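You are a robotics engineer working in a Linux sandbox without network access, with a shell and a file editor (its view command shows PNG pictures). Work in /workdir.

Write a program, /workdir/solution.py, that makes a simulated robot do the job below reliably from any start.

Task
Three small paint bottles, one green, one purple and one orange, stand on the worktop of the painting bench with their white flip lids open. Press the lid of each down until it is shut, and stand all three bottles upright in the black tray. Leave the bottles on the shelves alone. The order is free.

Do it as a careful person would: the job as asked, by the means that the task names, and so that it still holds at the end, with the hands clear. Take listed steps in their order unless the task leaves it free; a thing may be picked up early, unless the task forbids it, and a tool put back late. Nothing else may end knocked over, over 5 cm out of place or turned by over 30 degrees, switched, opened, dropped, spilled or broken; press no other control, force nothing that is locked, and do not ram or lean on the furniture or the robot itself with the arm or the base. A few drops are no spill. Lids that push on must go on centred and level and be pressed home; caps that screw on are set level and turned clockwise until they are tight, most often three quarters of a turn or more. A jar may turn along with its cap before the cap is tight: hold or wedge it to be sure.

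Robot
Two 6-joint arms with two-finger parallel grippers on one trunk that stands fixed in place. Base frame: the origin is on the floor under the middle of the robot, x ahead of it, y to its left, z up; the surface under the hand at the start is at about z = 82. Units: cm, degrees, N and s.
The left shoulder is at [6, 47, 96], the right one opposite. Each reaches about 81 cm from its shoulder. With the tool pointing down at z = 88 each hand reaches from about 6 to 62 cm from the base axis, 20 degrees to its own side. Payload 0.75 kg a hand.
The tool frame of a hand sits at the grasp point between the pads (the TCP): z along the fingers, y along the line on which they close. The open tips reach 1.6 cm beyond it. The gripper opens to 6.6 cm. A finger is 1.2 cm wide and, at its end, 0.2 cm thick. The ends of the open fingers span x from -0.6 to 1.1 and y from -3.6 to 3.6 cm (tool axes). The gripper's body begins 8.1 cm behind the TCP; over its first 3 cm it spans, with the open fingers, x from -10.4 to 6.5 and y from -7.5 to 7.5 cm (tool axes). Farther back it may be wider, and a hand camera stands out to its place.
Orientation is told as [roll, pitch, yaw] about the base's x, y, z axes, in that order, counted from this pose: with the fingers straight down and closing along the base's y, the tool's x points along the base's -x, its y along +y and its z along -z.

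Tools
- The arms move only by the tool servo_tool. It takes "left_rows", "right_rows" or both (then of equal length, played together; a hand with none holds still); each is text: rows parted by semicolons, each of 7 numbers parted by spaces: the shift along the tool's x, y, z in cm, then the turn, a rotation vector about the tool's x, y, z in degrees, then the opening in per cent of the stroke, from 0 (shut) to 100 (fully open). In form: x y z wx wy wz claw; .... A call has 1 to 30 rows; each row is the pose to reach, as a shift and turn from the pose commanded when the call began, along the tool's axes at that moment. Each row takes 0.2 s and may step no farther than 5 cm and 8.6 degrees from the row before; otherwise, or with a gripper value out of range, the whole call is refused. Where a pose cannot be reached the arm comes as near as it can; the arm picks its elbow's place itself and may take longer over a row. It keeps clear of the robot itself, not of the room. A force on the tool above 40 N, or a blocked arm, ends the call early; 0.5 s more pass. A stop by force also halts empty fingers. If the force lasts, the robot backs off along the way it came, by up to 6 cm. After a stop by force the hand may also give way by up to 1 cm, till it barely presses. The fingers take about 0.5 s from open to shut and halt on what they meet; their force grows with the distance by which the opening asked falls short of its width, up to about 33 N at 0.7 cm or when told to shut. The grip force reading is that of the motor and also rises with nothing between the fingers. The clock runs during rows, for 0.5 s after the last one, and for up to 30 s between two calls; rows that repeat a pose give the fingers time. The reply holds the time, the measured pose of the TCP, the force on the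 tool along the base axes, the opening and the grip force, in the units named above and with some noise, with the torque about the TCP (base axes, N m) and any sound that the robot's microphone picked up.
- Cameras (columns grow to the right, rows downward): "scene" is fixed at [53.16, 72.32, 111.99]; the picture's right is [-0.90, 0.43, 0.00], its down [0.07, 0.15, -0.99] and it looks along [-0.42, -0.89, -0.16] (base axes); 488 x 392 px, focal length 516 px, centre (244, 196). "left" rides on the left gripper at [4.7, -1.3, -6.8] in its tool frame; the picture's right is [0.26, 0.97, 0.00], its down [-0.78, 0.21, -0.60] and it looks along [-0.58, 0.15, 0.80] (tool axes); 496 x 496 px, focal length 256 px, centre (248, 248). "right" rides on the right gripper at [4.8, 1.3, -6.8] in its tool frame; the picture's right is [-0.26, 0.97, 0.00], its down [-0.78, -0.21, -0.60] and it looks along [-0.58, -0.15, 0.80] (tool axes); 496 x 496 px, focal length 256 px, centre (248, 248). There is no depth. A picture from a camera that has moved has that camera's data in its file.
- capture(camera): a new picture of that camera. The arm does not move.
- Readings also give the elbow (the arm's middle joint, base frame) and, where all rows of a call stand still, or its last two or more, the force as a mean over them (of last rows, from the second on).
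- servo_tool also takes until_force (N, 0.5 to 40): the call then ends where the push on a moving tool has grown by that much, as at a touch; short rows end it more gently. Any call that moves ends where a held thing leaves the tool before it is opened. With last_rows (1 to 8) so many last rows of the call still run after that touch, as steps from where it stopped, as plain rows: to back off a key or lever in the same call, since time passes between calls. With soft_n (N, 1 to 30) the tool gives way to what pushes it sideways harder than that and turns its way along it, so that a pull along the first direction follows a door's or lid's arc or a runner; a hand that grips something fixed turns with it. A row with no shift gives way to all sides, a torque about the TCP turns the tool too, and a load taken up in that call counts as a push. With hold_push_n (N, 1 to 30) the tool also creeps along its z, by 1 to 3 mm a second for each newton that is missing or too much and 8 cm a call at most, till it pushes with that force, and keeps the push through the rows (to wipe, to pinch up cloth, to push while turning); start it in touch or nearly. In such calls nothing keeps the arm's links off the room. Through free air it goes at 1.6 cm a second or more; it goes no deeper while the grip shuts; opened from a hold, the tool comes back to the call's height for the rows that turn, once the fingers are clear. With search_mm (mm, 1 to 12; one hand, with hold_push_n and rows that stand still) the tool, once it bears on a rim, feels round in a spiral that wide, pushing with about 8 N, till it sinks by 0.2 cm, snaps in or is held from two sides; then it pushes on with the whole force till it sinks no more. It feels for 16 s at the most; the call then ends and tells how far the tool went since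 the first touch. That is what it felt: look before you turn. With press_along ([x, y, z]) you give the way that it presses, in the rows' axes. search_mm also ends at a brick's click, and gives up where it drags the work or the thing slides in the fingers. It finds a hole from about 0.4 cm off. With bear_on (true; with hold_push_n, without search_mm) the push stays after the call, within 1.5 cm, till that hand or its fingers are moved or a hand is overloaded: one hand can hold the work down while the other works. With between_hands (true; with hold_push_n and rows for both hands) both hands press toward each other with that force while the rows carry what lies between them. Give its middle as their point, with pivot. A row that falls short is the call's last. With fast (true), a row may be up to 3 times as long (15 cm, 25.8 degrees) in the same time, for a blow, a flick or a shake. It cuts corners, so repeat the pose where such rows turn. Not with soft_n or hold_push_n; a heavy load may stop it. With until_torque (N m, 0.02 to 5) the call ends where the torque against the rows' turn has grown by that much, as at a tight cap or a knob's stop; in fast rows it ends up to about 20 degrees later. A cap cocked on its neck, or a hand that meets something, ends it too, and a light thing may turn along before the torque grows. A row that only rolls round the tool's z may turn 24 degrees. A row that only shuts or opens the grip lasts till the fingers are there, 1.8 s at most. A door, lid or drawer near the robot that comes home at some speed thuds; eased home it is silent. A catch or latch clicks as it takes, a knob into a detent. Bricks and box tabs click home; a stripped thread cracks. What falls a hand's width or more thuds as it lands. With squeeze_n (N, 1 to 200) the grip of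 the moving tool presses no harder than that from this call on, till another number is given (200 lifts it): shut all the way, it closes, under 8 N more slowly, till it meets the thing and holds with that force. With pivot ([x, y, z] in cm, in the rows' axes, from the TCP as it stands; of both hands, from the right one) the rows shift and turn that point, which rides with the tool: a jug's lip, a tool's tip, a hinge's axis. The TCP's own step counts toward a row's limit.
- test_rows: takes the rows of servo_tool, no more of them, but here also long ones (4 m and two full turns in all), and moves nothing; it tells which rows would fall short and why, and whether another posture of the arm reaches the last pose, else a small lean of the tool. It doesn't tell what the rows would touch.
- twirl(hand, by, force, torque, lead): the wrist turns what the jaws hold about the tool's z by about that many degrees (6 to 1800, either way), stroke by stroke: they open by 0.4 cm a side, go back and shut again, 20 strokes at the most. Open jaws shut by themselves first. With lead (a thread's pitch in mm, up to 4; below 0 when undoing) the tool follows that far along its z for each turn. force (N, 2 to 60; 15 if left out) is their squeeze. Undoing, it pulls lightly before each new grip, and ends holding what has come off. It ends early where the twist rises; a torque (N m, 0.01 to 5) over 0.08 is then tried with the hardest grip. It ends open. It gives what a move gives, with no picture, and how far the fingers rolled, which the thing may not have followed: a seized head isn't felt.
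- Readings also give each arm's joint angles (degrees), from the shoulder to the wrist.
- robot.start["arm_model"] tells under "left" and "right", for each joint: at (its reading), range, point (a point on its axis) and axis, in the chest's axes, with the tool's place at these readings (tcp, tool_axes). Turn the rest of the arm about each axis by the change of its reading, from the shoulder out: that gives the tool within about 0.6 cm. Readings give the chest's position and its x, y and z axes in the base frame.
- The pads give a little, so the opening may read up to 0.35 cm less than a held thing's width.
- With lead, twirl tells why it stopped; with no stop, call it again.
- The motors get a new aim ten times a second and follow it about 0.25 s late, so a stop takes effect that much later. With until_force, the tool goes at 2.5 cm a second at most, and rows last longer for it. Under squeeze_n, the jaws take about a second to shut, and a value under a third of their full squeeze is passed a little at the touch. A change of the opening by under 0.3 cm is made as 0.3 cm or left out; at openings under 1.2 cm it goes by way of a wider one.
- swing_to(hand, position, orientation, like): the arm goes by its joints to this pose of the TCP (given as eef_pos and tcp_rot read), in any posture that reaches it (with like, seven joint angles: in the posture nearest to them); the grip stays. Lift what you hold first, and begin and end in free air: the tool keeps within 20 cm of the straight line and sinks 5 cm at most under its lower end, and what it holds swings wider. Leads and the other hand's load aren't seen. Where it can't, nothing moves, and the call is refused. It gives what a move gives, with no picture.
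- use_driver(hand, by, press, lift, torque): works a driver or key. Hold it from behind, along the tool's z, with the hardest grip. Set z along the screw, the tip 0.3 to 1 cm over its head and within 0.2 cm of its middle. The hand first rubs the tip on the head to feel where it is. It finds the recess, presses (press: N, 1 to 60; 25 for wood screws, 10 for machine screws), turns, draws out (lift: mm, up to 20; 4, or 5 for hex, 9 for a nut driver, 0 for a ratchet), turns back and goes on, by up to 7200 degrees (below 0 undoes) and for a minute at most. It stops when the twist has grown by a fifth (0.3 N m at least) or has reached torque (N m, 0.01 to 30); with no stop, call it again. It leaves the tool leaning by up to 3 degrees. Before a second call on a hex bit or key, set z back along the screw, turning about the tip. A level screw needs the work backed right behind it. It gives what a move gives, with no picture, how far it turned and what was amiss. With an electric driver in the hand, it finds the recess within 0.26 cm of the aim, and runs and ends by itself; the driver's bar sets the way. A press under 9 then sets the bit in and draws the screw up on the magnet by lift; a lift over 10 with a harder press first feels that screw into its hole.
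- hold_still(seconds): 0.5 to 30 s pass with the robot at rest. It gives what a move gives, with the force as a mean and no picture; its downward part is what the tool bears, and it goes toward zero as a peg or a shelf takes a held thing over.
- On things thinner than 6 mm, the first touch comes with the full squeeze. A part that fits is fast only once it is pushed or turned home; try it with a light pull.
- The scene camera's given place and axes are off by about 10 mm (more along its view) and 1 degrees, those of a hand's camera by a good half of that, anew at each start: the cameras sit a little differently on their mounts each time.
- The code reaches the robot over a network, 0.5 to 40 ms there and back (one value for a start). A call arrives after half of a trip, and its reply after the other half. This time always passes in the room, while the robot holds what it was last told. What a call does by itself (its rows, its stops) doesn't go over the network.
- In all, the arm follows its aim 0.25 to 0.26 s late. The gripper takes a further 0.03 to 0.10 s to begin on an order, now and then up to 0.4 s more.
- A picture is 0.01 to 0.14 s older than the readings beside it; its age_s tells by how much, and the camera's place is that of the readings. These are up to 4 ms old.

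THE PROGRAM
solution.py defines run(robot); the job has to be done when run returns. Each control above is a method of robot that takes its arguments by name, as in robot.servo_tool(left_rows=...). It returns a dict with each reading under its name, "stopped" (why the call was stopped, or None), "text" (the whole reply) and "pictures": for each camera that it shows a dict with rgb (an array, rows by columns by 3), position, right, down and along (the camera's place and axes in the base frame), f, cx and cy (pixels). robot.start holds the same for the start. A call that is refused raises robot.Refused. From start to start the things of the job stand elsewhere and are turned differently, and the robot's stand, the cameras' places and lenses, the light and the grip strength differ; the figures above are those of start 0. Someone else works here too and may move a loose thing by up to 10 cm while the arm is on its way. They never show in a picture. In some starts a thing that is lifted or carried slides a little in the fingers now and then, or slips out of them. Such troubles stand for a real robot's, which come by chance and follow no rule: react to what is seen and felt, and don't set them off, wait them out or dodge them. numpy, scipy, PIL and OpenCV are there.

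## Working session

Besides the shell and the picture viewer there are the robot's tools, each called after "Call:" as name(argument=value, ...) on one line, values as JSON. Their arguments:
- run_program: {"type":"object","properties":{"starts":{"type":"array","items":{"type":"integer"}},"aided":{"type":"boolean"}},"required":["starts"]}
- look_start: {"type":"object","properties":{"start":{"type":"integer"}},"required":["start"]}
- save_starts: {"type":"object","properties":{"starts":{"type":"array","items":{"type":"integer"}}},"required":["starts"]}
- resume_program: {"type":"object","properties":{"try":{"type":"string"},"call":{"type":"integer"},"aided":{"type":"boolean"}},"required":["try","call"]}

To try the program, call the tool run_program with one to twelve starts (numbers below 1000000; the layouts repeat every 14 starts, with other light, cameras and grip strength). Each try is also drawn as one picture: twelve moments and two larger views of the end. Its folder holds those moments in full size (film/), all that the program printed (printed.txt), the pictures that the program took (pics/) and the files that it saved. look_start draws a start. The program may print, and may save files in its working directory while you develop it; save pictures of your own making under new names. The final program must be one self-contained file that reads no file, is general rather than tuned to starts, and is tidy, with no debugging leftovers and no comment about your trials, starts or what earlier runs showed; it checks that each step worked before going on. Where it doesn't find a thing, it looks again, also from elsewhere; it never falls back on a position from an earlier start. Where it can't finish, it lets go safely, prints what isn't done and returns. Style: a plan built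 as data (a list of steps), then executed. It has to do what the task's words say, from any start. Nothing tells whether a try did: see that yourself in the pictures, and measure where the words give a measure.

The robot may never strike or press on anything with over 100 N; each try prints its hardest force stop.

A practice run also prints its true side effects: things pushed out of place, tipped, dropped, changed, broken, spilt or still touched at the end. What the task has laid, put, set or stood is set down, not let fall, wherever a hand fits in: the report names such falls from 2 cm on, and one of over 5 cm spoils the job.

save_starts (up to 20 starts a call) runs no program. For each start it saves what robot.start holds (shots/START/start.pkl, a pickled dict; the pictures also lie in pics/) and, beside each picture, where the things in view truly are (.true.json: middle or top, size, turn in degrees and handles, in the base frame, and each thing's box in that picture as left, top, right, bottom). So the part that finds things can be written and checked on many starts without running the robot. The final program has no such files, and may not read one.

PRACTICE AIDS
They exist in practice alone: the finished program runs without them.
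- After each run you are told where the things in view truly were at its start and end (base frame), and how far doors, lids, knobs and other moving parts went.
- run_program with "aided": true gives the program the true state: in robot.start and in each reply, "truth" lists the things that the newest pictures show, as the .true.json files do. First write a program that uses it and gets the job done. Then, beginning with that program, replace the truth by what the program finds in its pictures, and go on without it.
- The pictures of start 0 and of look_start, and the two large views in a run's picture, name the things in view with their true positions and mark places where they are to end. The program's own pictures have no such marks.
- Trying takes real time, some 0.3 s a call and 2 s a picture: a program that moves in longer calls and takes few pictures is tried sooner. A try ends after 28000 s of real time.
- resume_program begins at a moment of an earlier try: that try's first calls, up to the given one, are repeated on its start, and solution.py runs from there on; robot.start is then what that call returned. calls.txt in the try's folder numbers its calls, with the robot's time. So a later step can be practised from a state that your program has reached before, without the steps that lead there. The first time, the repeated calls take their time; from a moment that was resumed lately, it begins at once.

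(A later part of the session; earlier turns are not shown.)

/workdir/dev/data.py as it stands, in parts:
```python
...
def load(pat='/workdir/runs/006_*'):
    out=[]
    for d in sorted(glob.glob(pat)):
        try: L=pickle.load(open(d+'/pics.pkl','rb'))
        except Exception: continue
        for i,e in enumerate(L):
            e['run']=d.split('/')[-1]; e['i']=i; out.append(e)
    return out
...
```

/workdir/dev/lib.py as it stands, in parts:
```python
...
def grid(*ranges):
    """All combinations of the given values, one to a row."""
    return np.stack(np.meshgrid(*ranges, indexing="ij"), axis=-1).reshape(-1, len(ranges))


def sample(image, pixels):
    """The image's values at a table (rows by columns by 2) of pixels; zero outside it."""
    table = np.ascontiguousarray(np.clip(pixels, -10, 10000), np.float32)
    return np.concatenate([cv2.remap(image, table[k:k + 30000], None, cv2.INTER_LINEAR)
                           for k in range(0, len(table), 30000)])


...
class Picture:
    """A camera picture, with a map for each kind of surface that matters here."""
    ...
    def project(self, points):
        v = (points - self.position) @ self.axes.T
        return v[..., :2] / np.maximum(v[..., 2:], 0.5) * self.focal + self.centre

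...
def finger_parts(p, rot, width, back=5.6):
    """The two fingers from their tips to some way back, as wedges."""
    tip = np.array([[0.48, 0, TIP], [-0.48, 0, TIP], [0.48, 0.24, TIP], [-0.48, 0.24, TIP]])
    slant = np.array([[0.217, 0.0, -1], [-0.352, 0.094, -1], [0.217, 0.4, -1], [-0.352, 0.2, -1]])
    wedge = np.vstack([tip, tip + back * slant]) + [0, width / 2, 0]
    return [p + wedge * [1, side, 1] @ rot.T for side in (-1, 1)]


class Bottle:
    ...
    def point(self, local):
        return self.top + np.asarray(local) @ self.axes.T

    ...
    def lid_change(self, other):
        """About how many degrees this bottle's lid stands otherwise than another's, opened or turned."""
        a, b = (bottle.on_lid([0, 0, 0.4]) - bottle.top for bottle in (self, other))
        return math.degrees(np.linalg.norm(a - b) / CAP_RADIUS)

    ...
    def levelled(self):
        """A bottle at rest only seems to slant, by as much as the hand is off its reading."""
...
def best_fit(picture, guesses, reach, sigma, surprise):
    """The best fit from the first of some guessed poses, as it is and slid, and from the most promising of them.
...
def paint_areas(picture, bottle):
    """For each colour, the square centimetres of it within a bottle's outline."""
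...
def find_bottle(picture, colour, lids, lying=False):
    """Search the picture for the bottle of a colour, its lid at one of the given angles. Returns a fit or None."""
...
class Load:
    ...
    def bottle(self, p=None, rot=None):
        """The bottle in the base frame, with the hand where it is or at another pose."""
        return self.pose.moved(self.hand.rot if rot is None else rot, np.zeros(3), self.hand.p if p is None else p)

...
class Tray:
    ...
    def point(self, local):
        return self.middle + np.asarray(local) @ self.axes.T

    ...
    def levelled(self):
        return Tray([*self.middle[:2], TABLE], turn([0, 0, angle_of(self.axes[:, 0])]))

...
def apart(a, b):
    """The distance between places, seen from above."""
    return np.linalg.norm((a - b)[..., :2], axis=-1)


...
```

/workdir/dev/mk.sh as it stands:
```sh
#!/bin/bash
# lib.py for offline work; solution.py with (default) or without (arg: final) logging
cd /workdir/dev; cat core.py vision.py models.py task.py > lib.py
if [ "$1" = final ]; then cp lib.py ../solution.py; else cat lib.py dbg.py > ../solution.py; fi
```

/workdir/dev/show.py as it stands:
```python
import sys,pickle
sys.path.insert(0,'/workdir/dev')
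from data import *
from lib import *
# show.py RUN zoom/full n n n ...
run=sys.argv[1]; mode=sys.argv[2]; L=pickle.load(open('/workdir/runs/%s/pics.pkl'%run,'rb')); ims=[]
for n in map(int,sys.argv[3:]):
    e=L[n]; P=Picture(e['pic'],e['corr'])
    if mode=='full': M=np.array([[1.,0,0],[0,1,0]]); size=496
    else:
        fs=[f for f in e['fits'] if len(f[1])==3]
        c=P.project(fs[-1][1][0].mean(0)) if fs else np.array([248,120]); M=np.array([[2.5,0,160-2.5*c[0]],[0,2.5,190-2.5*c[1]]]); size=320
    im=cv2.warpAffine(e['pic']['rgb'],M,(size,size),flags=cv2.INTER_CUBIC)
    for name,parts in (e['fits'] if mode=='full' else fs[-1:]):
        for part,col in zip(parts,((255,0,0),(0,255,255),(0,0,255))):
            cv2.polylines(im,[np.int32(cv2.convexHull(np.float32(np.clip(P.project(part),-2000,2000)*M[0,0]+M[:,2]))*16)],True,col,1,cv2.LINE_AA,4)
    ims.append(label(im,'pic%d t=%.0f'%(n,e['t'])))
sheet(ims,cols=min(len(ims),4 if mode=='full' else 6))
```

```bash
cd /workdir/runs/029_start2019; sed -n "315,400p" log.txt | grep -v "       \. " | cut -c1-160 | grep -v "find_tray\|green\|orange"
```

```text
 436.6 >> make_ready  purple
 436.6 >> inspect  purple
 440.7    find_bottle pic72 purple True -> <purple [ 31.  -12.   84.3] h54 lid-1 tilt91> a23 e16 s0.90 0.7s
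 440.7    track  pic72 purple 3.0 -> <purple [ 31.  -11.9  84.2] h56 lid-1 tilt90> 0.1s
 440.7 >> stand_up  <purple [ 31.  -11.9  84.2] h56 lid-1 tilt90>
 440.7 !! stand_up no hand can get at the purple bottle
 440.7 !! stand_up no hand can get at the purple bottle
 440.7 >> carry  <purple [ 31.  -11.9  84.2] h56 lid-1 tilt90> 
 440.7 !! carry no hand can carry the purple bottle there
 440.7 !! carry no hand can carry the purple bottle there
 440.7 !! make_ready no hand can carry the purple bottle there
 440.7 >> recover 
 440.7 >> find_things 
 440.7 >> search  ()
 440.7 >> make_ready  purple
 440.7 >> inspect  purple
 445.6    find_bottle pic73 purple True -> <purple [ 31.  -11.2  84.9] h121 lid0 tilt93> a25 e14 s0.86 0.9s
 445.6    track  pic73 purple 3.0 -> <purple [ 31.  -11.3  85.2] h56 lid-1 tilt90> 0.1s
 445.6 >> stand_up  <purple [ 31.  -11.3  85.2] h56 lid-1 tilt90>
 445.6 !! stand_up no hand can get at the purple bottle
 445.6 !! stand_up no hand can get at the purple bottle
 445.6 >> carry  <purple [ 31.  -11.3  85.2] h56 lid-1 tilt90> 
 445.6 !! carry no hand can carry the purple bottle there
 445.6 !! carry no hand can carry the purple bottle there
 445.6 !! make_ready no hand can carry the purple bottle there
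 445.6 >> recover 
 445.6 >> find_things 
 445.6 >> search  ()
 445.6 >> make_ready  purple
 445.6 >> inspect  purple
 452.9    find_bottle pic74 purple True -> <purple [ 30.5 -12.7  84.2] h55 lid-2 tilt84> a16 e10 s0.65 0.7s
 452.9    track  pic74 purple 3.0 -> <purple [ 30.3 -12.7  84.2] h58 lid-2 tilt90> 0.1s
 452.9 >> stand_up  <purple [ 30.3 -12.7  84.2] h58 lid-2 tilt90>
 452.9 !! stand_up no hand can get at the purple bottle
 452.9 !! stand_up no hand can get at the purple bottle
 452.9 >> carry  <purple [ 30.3 -12.7  84.2] h58 lid-2 tilt90> 
 452.9    carry  <purple [ 30.3 -12.7  84.2] h58 lid-2 tilt90>  -> (right R(yaw-32 lean30)) 0.7s
 452.9 >> pick  right <purple [ 30.3 -12.7  84.2] h58 lid-2 tilt90> R(yaw-32 lean30)
 458.7    track  pic75 purple 3.0 -> None 0.1s
 458.7 !! pick the purple bottle is not where it was
 458.7 !! carry the purple bottle is not where it was
 458.7 !! make_ready the purple bottle is not where it was
 458.7 >> recover 
 462.1 >> find_things 
 462.1 >> search  (purple)
 466.5    find_bottle pic76 purple True -> <purple [ 30.1 -11.3  84. ] h-131 lid-2 tilt94> a22 e14 s0.84 0.9s
 466.5 >> make_ready  purple
 466.5 >> inspect  purple
 470.6    find_bottle pic77 purple True -> <purple [ 30.8 -11.9  84.4] h-115 lid-2 tilt88> a22 e13 s0.83 1.1s
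 470.6    track  pic77 purple 3.0 -> <purple [ 30.7 -12.   84.5] h-121 lid-2 tilt90> 0.1s
 470.6 >> stand_up  <purple [ 30.7 -12.   84.5] h-121 lid-2 tilt90>
 470.6 !! stand_up no hand can get at the purple bottle
 470.6 !! stand_up no hand can get at the purple bottle
 470.6 >> carry  <purple [ 30.7 -12.   84.5] h-121 lid-2 tilt90> 
 470.6    carry  <purple [ 30.7 -12.   84.5] h-121 lid-2 tilt90>  -> (right R(yaw-31 lean30)) 0.8s
 470.6 >> pick  right <purple [ 30.7 -12.   84.5] h-121 lid-2 tilt90> R(yaw-31 lean30)
 478.8    track  pic78 purple 3.0 -> None 0.1s
 478.8 !! pick the purple bottle is not where it was
 478.8 !! carry the purple bottle is not where it was
 478.8 !! make_ready the purple bottle is not where it was
 478.8 >> recover 
 482.1 >> find_things 
```

```bash
cd /workdir/dev; python3 show.py 029_start2019 full 51 72 75 78
```

```text
(no output)
```

View /workdir/view/a.png

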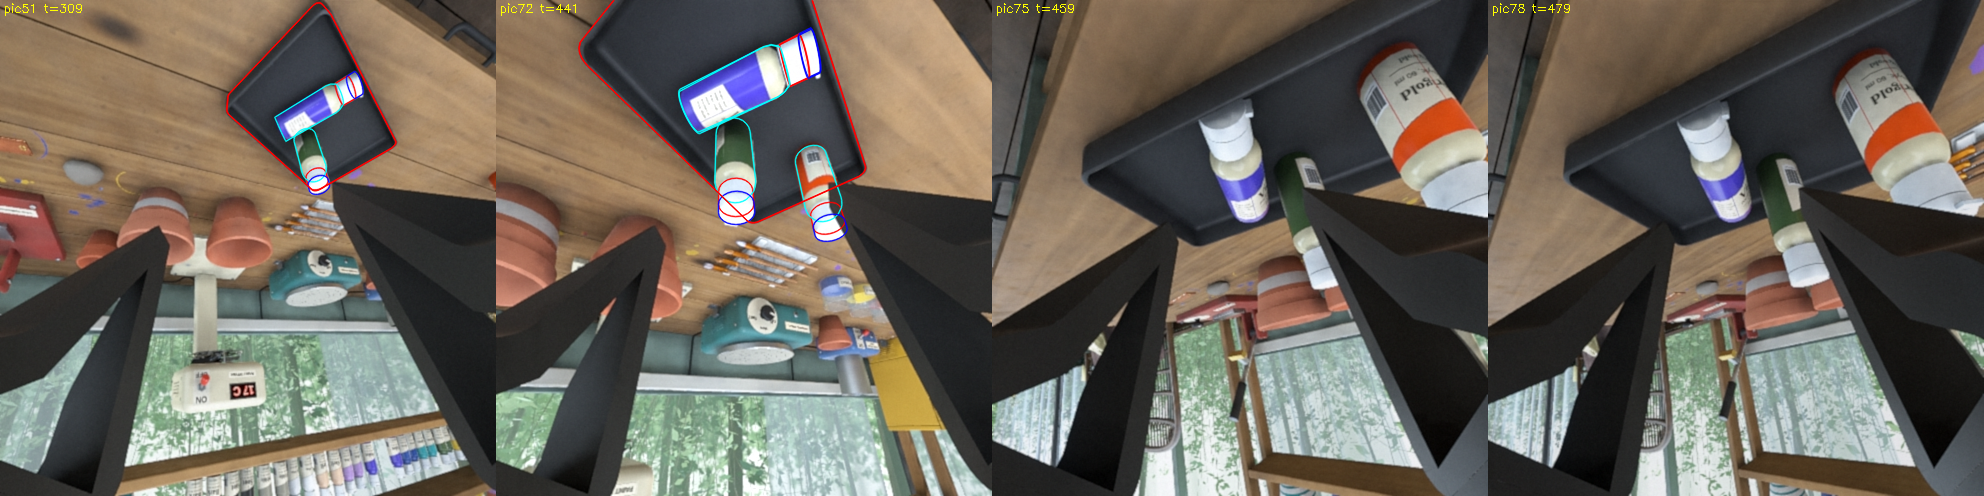

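```bash
cd /workdir/dev; cat > t49.py <<'E'
from lib import *
import pickle
L=pickle.load(open('/workdir/runs/029_start2019/pics.pkl','rb'))
def pic(n):
    e=L[n]; return Picture(e['pic'],e['corr'],finger_parts(e['p'],e['rot'],e['width'],back=7.5))
old=find_bottle(pic(77),'purple',[0],True).bottle.levelled()
for n in (75,78):
    P=pic(n)
    for name,V in (('all',P),):
        new,a,e,s=best_fit(V,[old],3.0,[1,1,.8,8,8,3,.1],lambda b:b.lid_change(old)/10)
        beyond = new.point(grid([-0.8, 0, 0.8], [-0.8, 0, 0.8], np.arange(0, 3.1, 0.25)))
        print(n,old.top,new.top,a,e,s,paint_areas(V,new),sample(P.paint['purple']*P.clear,P.project(beyond[None])).mean(), 6.5+1.8*apart(new.top,old.top))
E
python3 t49.py
```

```text
75 [ 30.85594676 -11.79103487  84.25838041] [ 31.44029975 -13.66326929  84.4548145 ] 3.397376 2.991607873075713 0.5083517631314827 {'green': np.float64(0.0), 'orange': np.float64(0.0), 'purple': np.float64(4.224900968003027)} 0.0 10.03035489233459
78 [ 30.85594676 -11.79103487  84.25838041] [ 31.50015618 -13.67611747  84.2143797 ] 3.2076836 1.9738668446075116 0.4197390331454682 {'green': np.float64(4.16745942824158e-05), 'orange': np.float64(0.0), 'purple': np.float64(3.9943378757544794)} 0.0 10.085816041386183
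```

```bash
cd /workdir/dev; ./mk.sh final; cat core.py; awk 'length>120' ../solution.py | wc -l; python3 -m pyflakes ../solution.py 2>&1 | head; grep -n -i "truth\|open(\|pickle\|INJECT\|log(\|trial\|start [0-9]" ../solution.py; wc -l ../solution.py
```

```text
"""Shut the flip lids of the green, orange and purple paint bottles, and stand the bottles in the black tray.

The things are found with the hands' cameras. For each bottle, the plan (Job.plan) has three steps: make sure that it
stands, shut its lid, and carry it into the tray. A step that fails makes the hands safe, and the plan is made anew.
Lengths are in cm and angles in degrees, in the base frame.
"""

import collections
import copy
import itertools
import math

import cv2
import numpy as np
from scipy.spatial.transform import Rotation

UP = np.array([0.0, 0.0, 1.0])
TOOL_DOWN = np.diag([-1.0, 1.0, -1.0])
FULL_OPENING = 6.6
TIP = 1.6                       # the fingertips lie this far beyond the TCP


class Trouble(Exception):
    """A step could not be carried out."""


def unit(v):
    return v / np.linalg.norm(v)


def turn(vector):
    """Matrix of a rotation vector given in degrees."""
    return cv2.Rodrigues(np.radians(np.asarray(vector, float)))[0]


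def turn_of(matrix):
    return Rotation.from_matrix(matrix).as_rotvec(degrees=True)


def heading(angle):
    return np.array([math.cos(math.radians(angle)), math.sin(math.radians(angle)), 0.0])


def angle_of(v):
    return math.degrees(math.atan2(v[1], v[0]))


def wrap(angle):
    return (angle + 180.0) % 360.0 - 180.0


def tool_axes(yaw, pitch=0.0, roll=0.0):
    return turn([0, 0, yaw]) @ turn([0, pitch, 0]) @ turn([roll, 0, 0]) @ TOOL_DOWN


def righting(axis, wanted):
    """The shortest turn (a rotation vector) that takes one direction to another."""
    normal = np.cross(axis, wanted)
    return normal / (np.linalg.norm(normal) + 1e-9) * math.degrees(math.atan2(np.linalg.norm(normal), axis @ wanted))


def angle_about(axis, a, b):
    """The angle about an axis that takes a to b."""
    return math.degrees(math.atan2(np.linalg.det([axis, a, b]), a @ b - (a @ axis) * (b @ axis)))


# ---------------------------------------------------------------- the arms

class Kinematics:
    """Forward and closed-form inverse kinematics from the robot's own arm model."""

    JOINTS = [0, 1, 3, 4, 5, 6]

    def __init__(self, model, chest):
        self.home = np.array(model["at"])[self.JOINTS]
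        self.limits = np.array(model["range"])[self.JOINTS]
        self.points = np.array(model["point"])[self.JOINTS] + chest
        self.axes = np.array([unit(np.array(model["axis"][j])) for j in self.JOINTS])
        self.tcp = np.array(model["tcp"]) + chest
        self.tool = Rotation.from_matrix(np.array(model["tool_axes"]).T).as_matrix()
        self.shoulder, elbow, wrist = self.points[[1, 2, 4]]
        self.upper, self.fore = np.linalg.norm(elbow - self.shoulder), np.linalg.norm(wrist - elbow)
        self.hand = self.tool.T @ (self.tcp - wrist)
        self.home_triangle = self.triangle(wrist)

    def triangle(self, wrist):
        """Bearing, elevation of the upper arm and angle at the elbow that put the wrist there."""
        v = wrist - self.shoulder
        a, b, d = self.upper, self.fore, np.linalg.norm(v)
        if not abs(a - b) + 1 < d < a + b:
            return None
        rise = math.asin(v[2] / d) + math.acos((a * a + d * d - b * b) / (2 * a * d))
        return np.degrees([math.atan2(v[1], v[0]), rise, math.acos((a * a + b * b - d * d) / (2 * a * b))])

    def chain(self, q):
        rot, shift, axes, points = np.eye(3), np.zeros(3), [], []
        for axis, point, angle in zip(self.axes, self.points, q - self.home):
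            axes.append(rot @ axis)
            points.append(rot @ point + shift)
            step = turn(axis * angle)
            shift = shift + rot @ (point - step @ point)
            rot = rot @ step
        return rot @ self.tcp + shift, rot @ self.tool, np.array(axes), np.array(points)

    def pose(self, q):
        return self.chain(q)[:2]

    def jacobian(self, q):
        p, _, axes, points = self.chain(q)
        return np.vstack([np.cross(axes, p - points).T, axes.T])

    def solve(self, p, rot, near=None):
        """Joint angles (elbow up) for a pose, or None; the last joint keeps to the turn of 'near'."""
        triangle = self.triangle(p - rot @ self.hand)
        if triangle is None:
            return None
        axes, change = self.axes, np.zeros(6)
        change[:3] = wrap(triangle - self.home_triangle) * [axes[0][2], -1, -1]
        rest = (turn(axes[0] * change[0]) @ turn(axes[1] * (change[1] + change[2]))).T @ rot @ self.tool.T
        last = rest @ axes[5]
        bend = math.degrees(math.acos(np.clip(axes[3] @ last, -1, 1)) - math.acos(axes[3] @ axes[5]))
        change[4] = bend * np.sign(angle_about(axes[4], axes[3], axes[5]))
        bent = turn(axes[4] * change[4])
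        change[3] = angle_about(axes[3], bent @ axes[5], last)
        change[5] = angle_about(axes[5], axes[4], (turn(axes[3] * change[3]) @ bent).T @ rest @ axes[4])
        q = self.home + change
        middle = 0.0 if near is None else near[5]
        q[5] = middle + wrap(q[5] - middle)
        return q

    def margin(self, q):
        """Degrees left to the nearest joint limit or singular posture."""
        if q is None:
            return -1.0
        return min((q - self.limits[:, 0]).min(), (self.limits[:, 1] - q).min(), q[4] - 8.0, q[2] - 14.0)


class Arm:
    """One arm. Each joint trails its command by a friction lag, which is led in every row."""

    def __init__(self, robot, side):
        self.robot, self.side, self.clicks = robot, side, 0
        self.kin = Kinematics(robot.start["arm_model"][side], np.array(robot.start["chest position"]))
        self.read(robot.start)
        self.opening = FULL_OPENING
        self.command = self.neutral_command()

    def read(self, reply):
        self.reply = reply
        self.clicks += "click" in reply.get("text", "")
        self.p = np.array(reply[self.side + "_eef_pos"])
        roll, pitch, yaw = reply[self.side + "_tcp_rot"]
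        self.rot = tool_axes(yaw, pitch, roll)
        self.width = reply[self.side + "_gripper_width"]
        angles = np.array(reply[self.side + "_joint angles"])[Kinematics.JOINTS]
        exact = self.kin.solve(self.p, self.rot, angles)
        self.q = angles if exact is None else exact

    def lag_range(self, q):
        """Each joint's lag (reading minus command) when it turns forwards and when it turns back."""
        lever = -self.kin.jacobian(q)[2, 1]
        return (np.array([-0.2, -1.55 + 0.031 * lever, -0.68, -0.15, 0.3, -0.2]),
                np.array([0.2, max(-1.15 + 0.075 * lever, 0.4), 0.15, 0.15, 0.87, 0.2]))

    def neutral_command(self):
        """The command under which the arm stays where it is, whether it touches something or not."""
        return self.q - np.mean(self.lag_range(self.q), axis=0)

    def follow(self, poses, opening=None, rest=1, free=True, **options):
        """Play a list of poses, then rest for some rows. Returns why it stopped early, or None."""
        if opening is not None:
            self.opening = opening
        q, lag, commands = self.q, self.q - self.command, []
        sure = np.zeros(6)
        for p, rot in poses:
            new = self.kin.solve(p, rot, q)
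            if self.kin.margin(new) < 0:
                raise Trouble("a pose is out of the %s arm's reach" % self.side)
            low, high = self.lag_range(new)
            step = new - q
            lag = np.clip(lag - 10 * step, np.minimum(low, np.where(step > 0, low, lag)),
                          np.maximum(high, np.where(step < 0, high, lag)))
            sure = np.where(sure * step >= 0, sure + step, step)
            q = new
            commands.append(q - lag)
        stopped = self.send(commands + [commands[-1]] * rest, **options)
        if free and not stopped:
            self.command = self.command + 0.7 * (np.abs(sure) > 0.4) * (self.q - q)
        return stopped

    def send(self, commands, **options):
        rows, last = [], self.command
        for command in commands:
            (a, a_rot), (b, b_rot) = self.kin.pose(last), self.kin.pose(command)
            parts = max(1, math.ceil(max(np.linalg.norm(b - a) / 4.5, np.linalg.norm(turn_of(a_rot.T @ b_rot)) / 8.0)))
            rows += [last + (command - last) * (k + 1) / parts for k in range(parts)]
            last = command
        claw = 100 * self.opening / FULL_OPENING
        for first in range(0, len(rows), 22):
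            p0, rot0 = self.kin.pose(self.command)
            text = []
            for row in rows[first:first + 22]:
                p, rot = self.kin.pose(row)
                text.append(" ".join("%.3f" % v for v in [*rot0.T @ (p - p0), *turn_of(rot0.T @ rot), claw]))
            self.read(self.robot.servo_tool(**{self.side + "_rows": "; ".join(text)}, **options))
            self.command = row
            if self.reply["stopped"]:
                self.command = self.neutral_command()
                return self.reply["stopped"]
        return None

    def line(self, p, rot, step=2.5):
        """Poses along a straight line; the orientation goes the way that the joints allow."""
        end = self.kin.solve(p, rot)
        if self.kin.margin(end) < 0:
            raise Trouble("a pose is out of the %s arm's reach" % self.side)
        swing = np.linalg.norm(turn_of(self.rot.T @ rot))
        wide = swing > 60 or abs(end[5] - self.q[5]) > 120
        angle = max(swing, wide * abs(end[5] - self.q[5]))
        count = max(1, math.ceil(max(np.linalg.norm(p - self.p) / step, angle / 7.0)))
        poses = []
        for share in np.arange(1, count + 1) / count:
            between = (self.kin.pose(self.q + share * (end - self.q))[1] if wide
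                       else self.rot @ turn(share * turn_of(self.rot.T @ rot)))
            poses.append((self.p + share * (p - self.p), between))
        return poses

    def move(self, p, rot=None, step=2.5, within=None, **options):
        """Go straight to a pose; with 'within' (cm), correct until the readings are that near."""
        rot = self.rot if rot is None else rot
        stopped = self.follow(self.line(p, rot, step), **options)
        for _ in range(3):
            if stopped or within is None or np.linalg.norm(self.p - p) < within:
                break
            stopped = self.follow([(p, rot)], **options)
        return stopped

    def grip(self, opening, rest=4, **options):
        self.opening = opening
        self.send([self.command] * rest, **options)

    def release(self, opening):
        """Take the push off what is held, so that the hand does not drop, then open the fingers."""
        self.send([self.neutral_command()] * 2)
        self.grip(opening)
0
python3.13: No module named pyflakes
265:    return -np.diff(np.log(colours + 6), axis=-1)
321:        self.tone = np.log(balanced + 25)
806:        dark = ramp(picture.tone[:, :, 0], math.log(125), math.log(100))
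1668 ../solution.py
```

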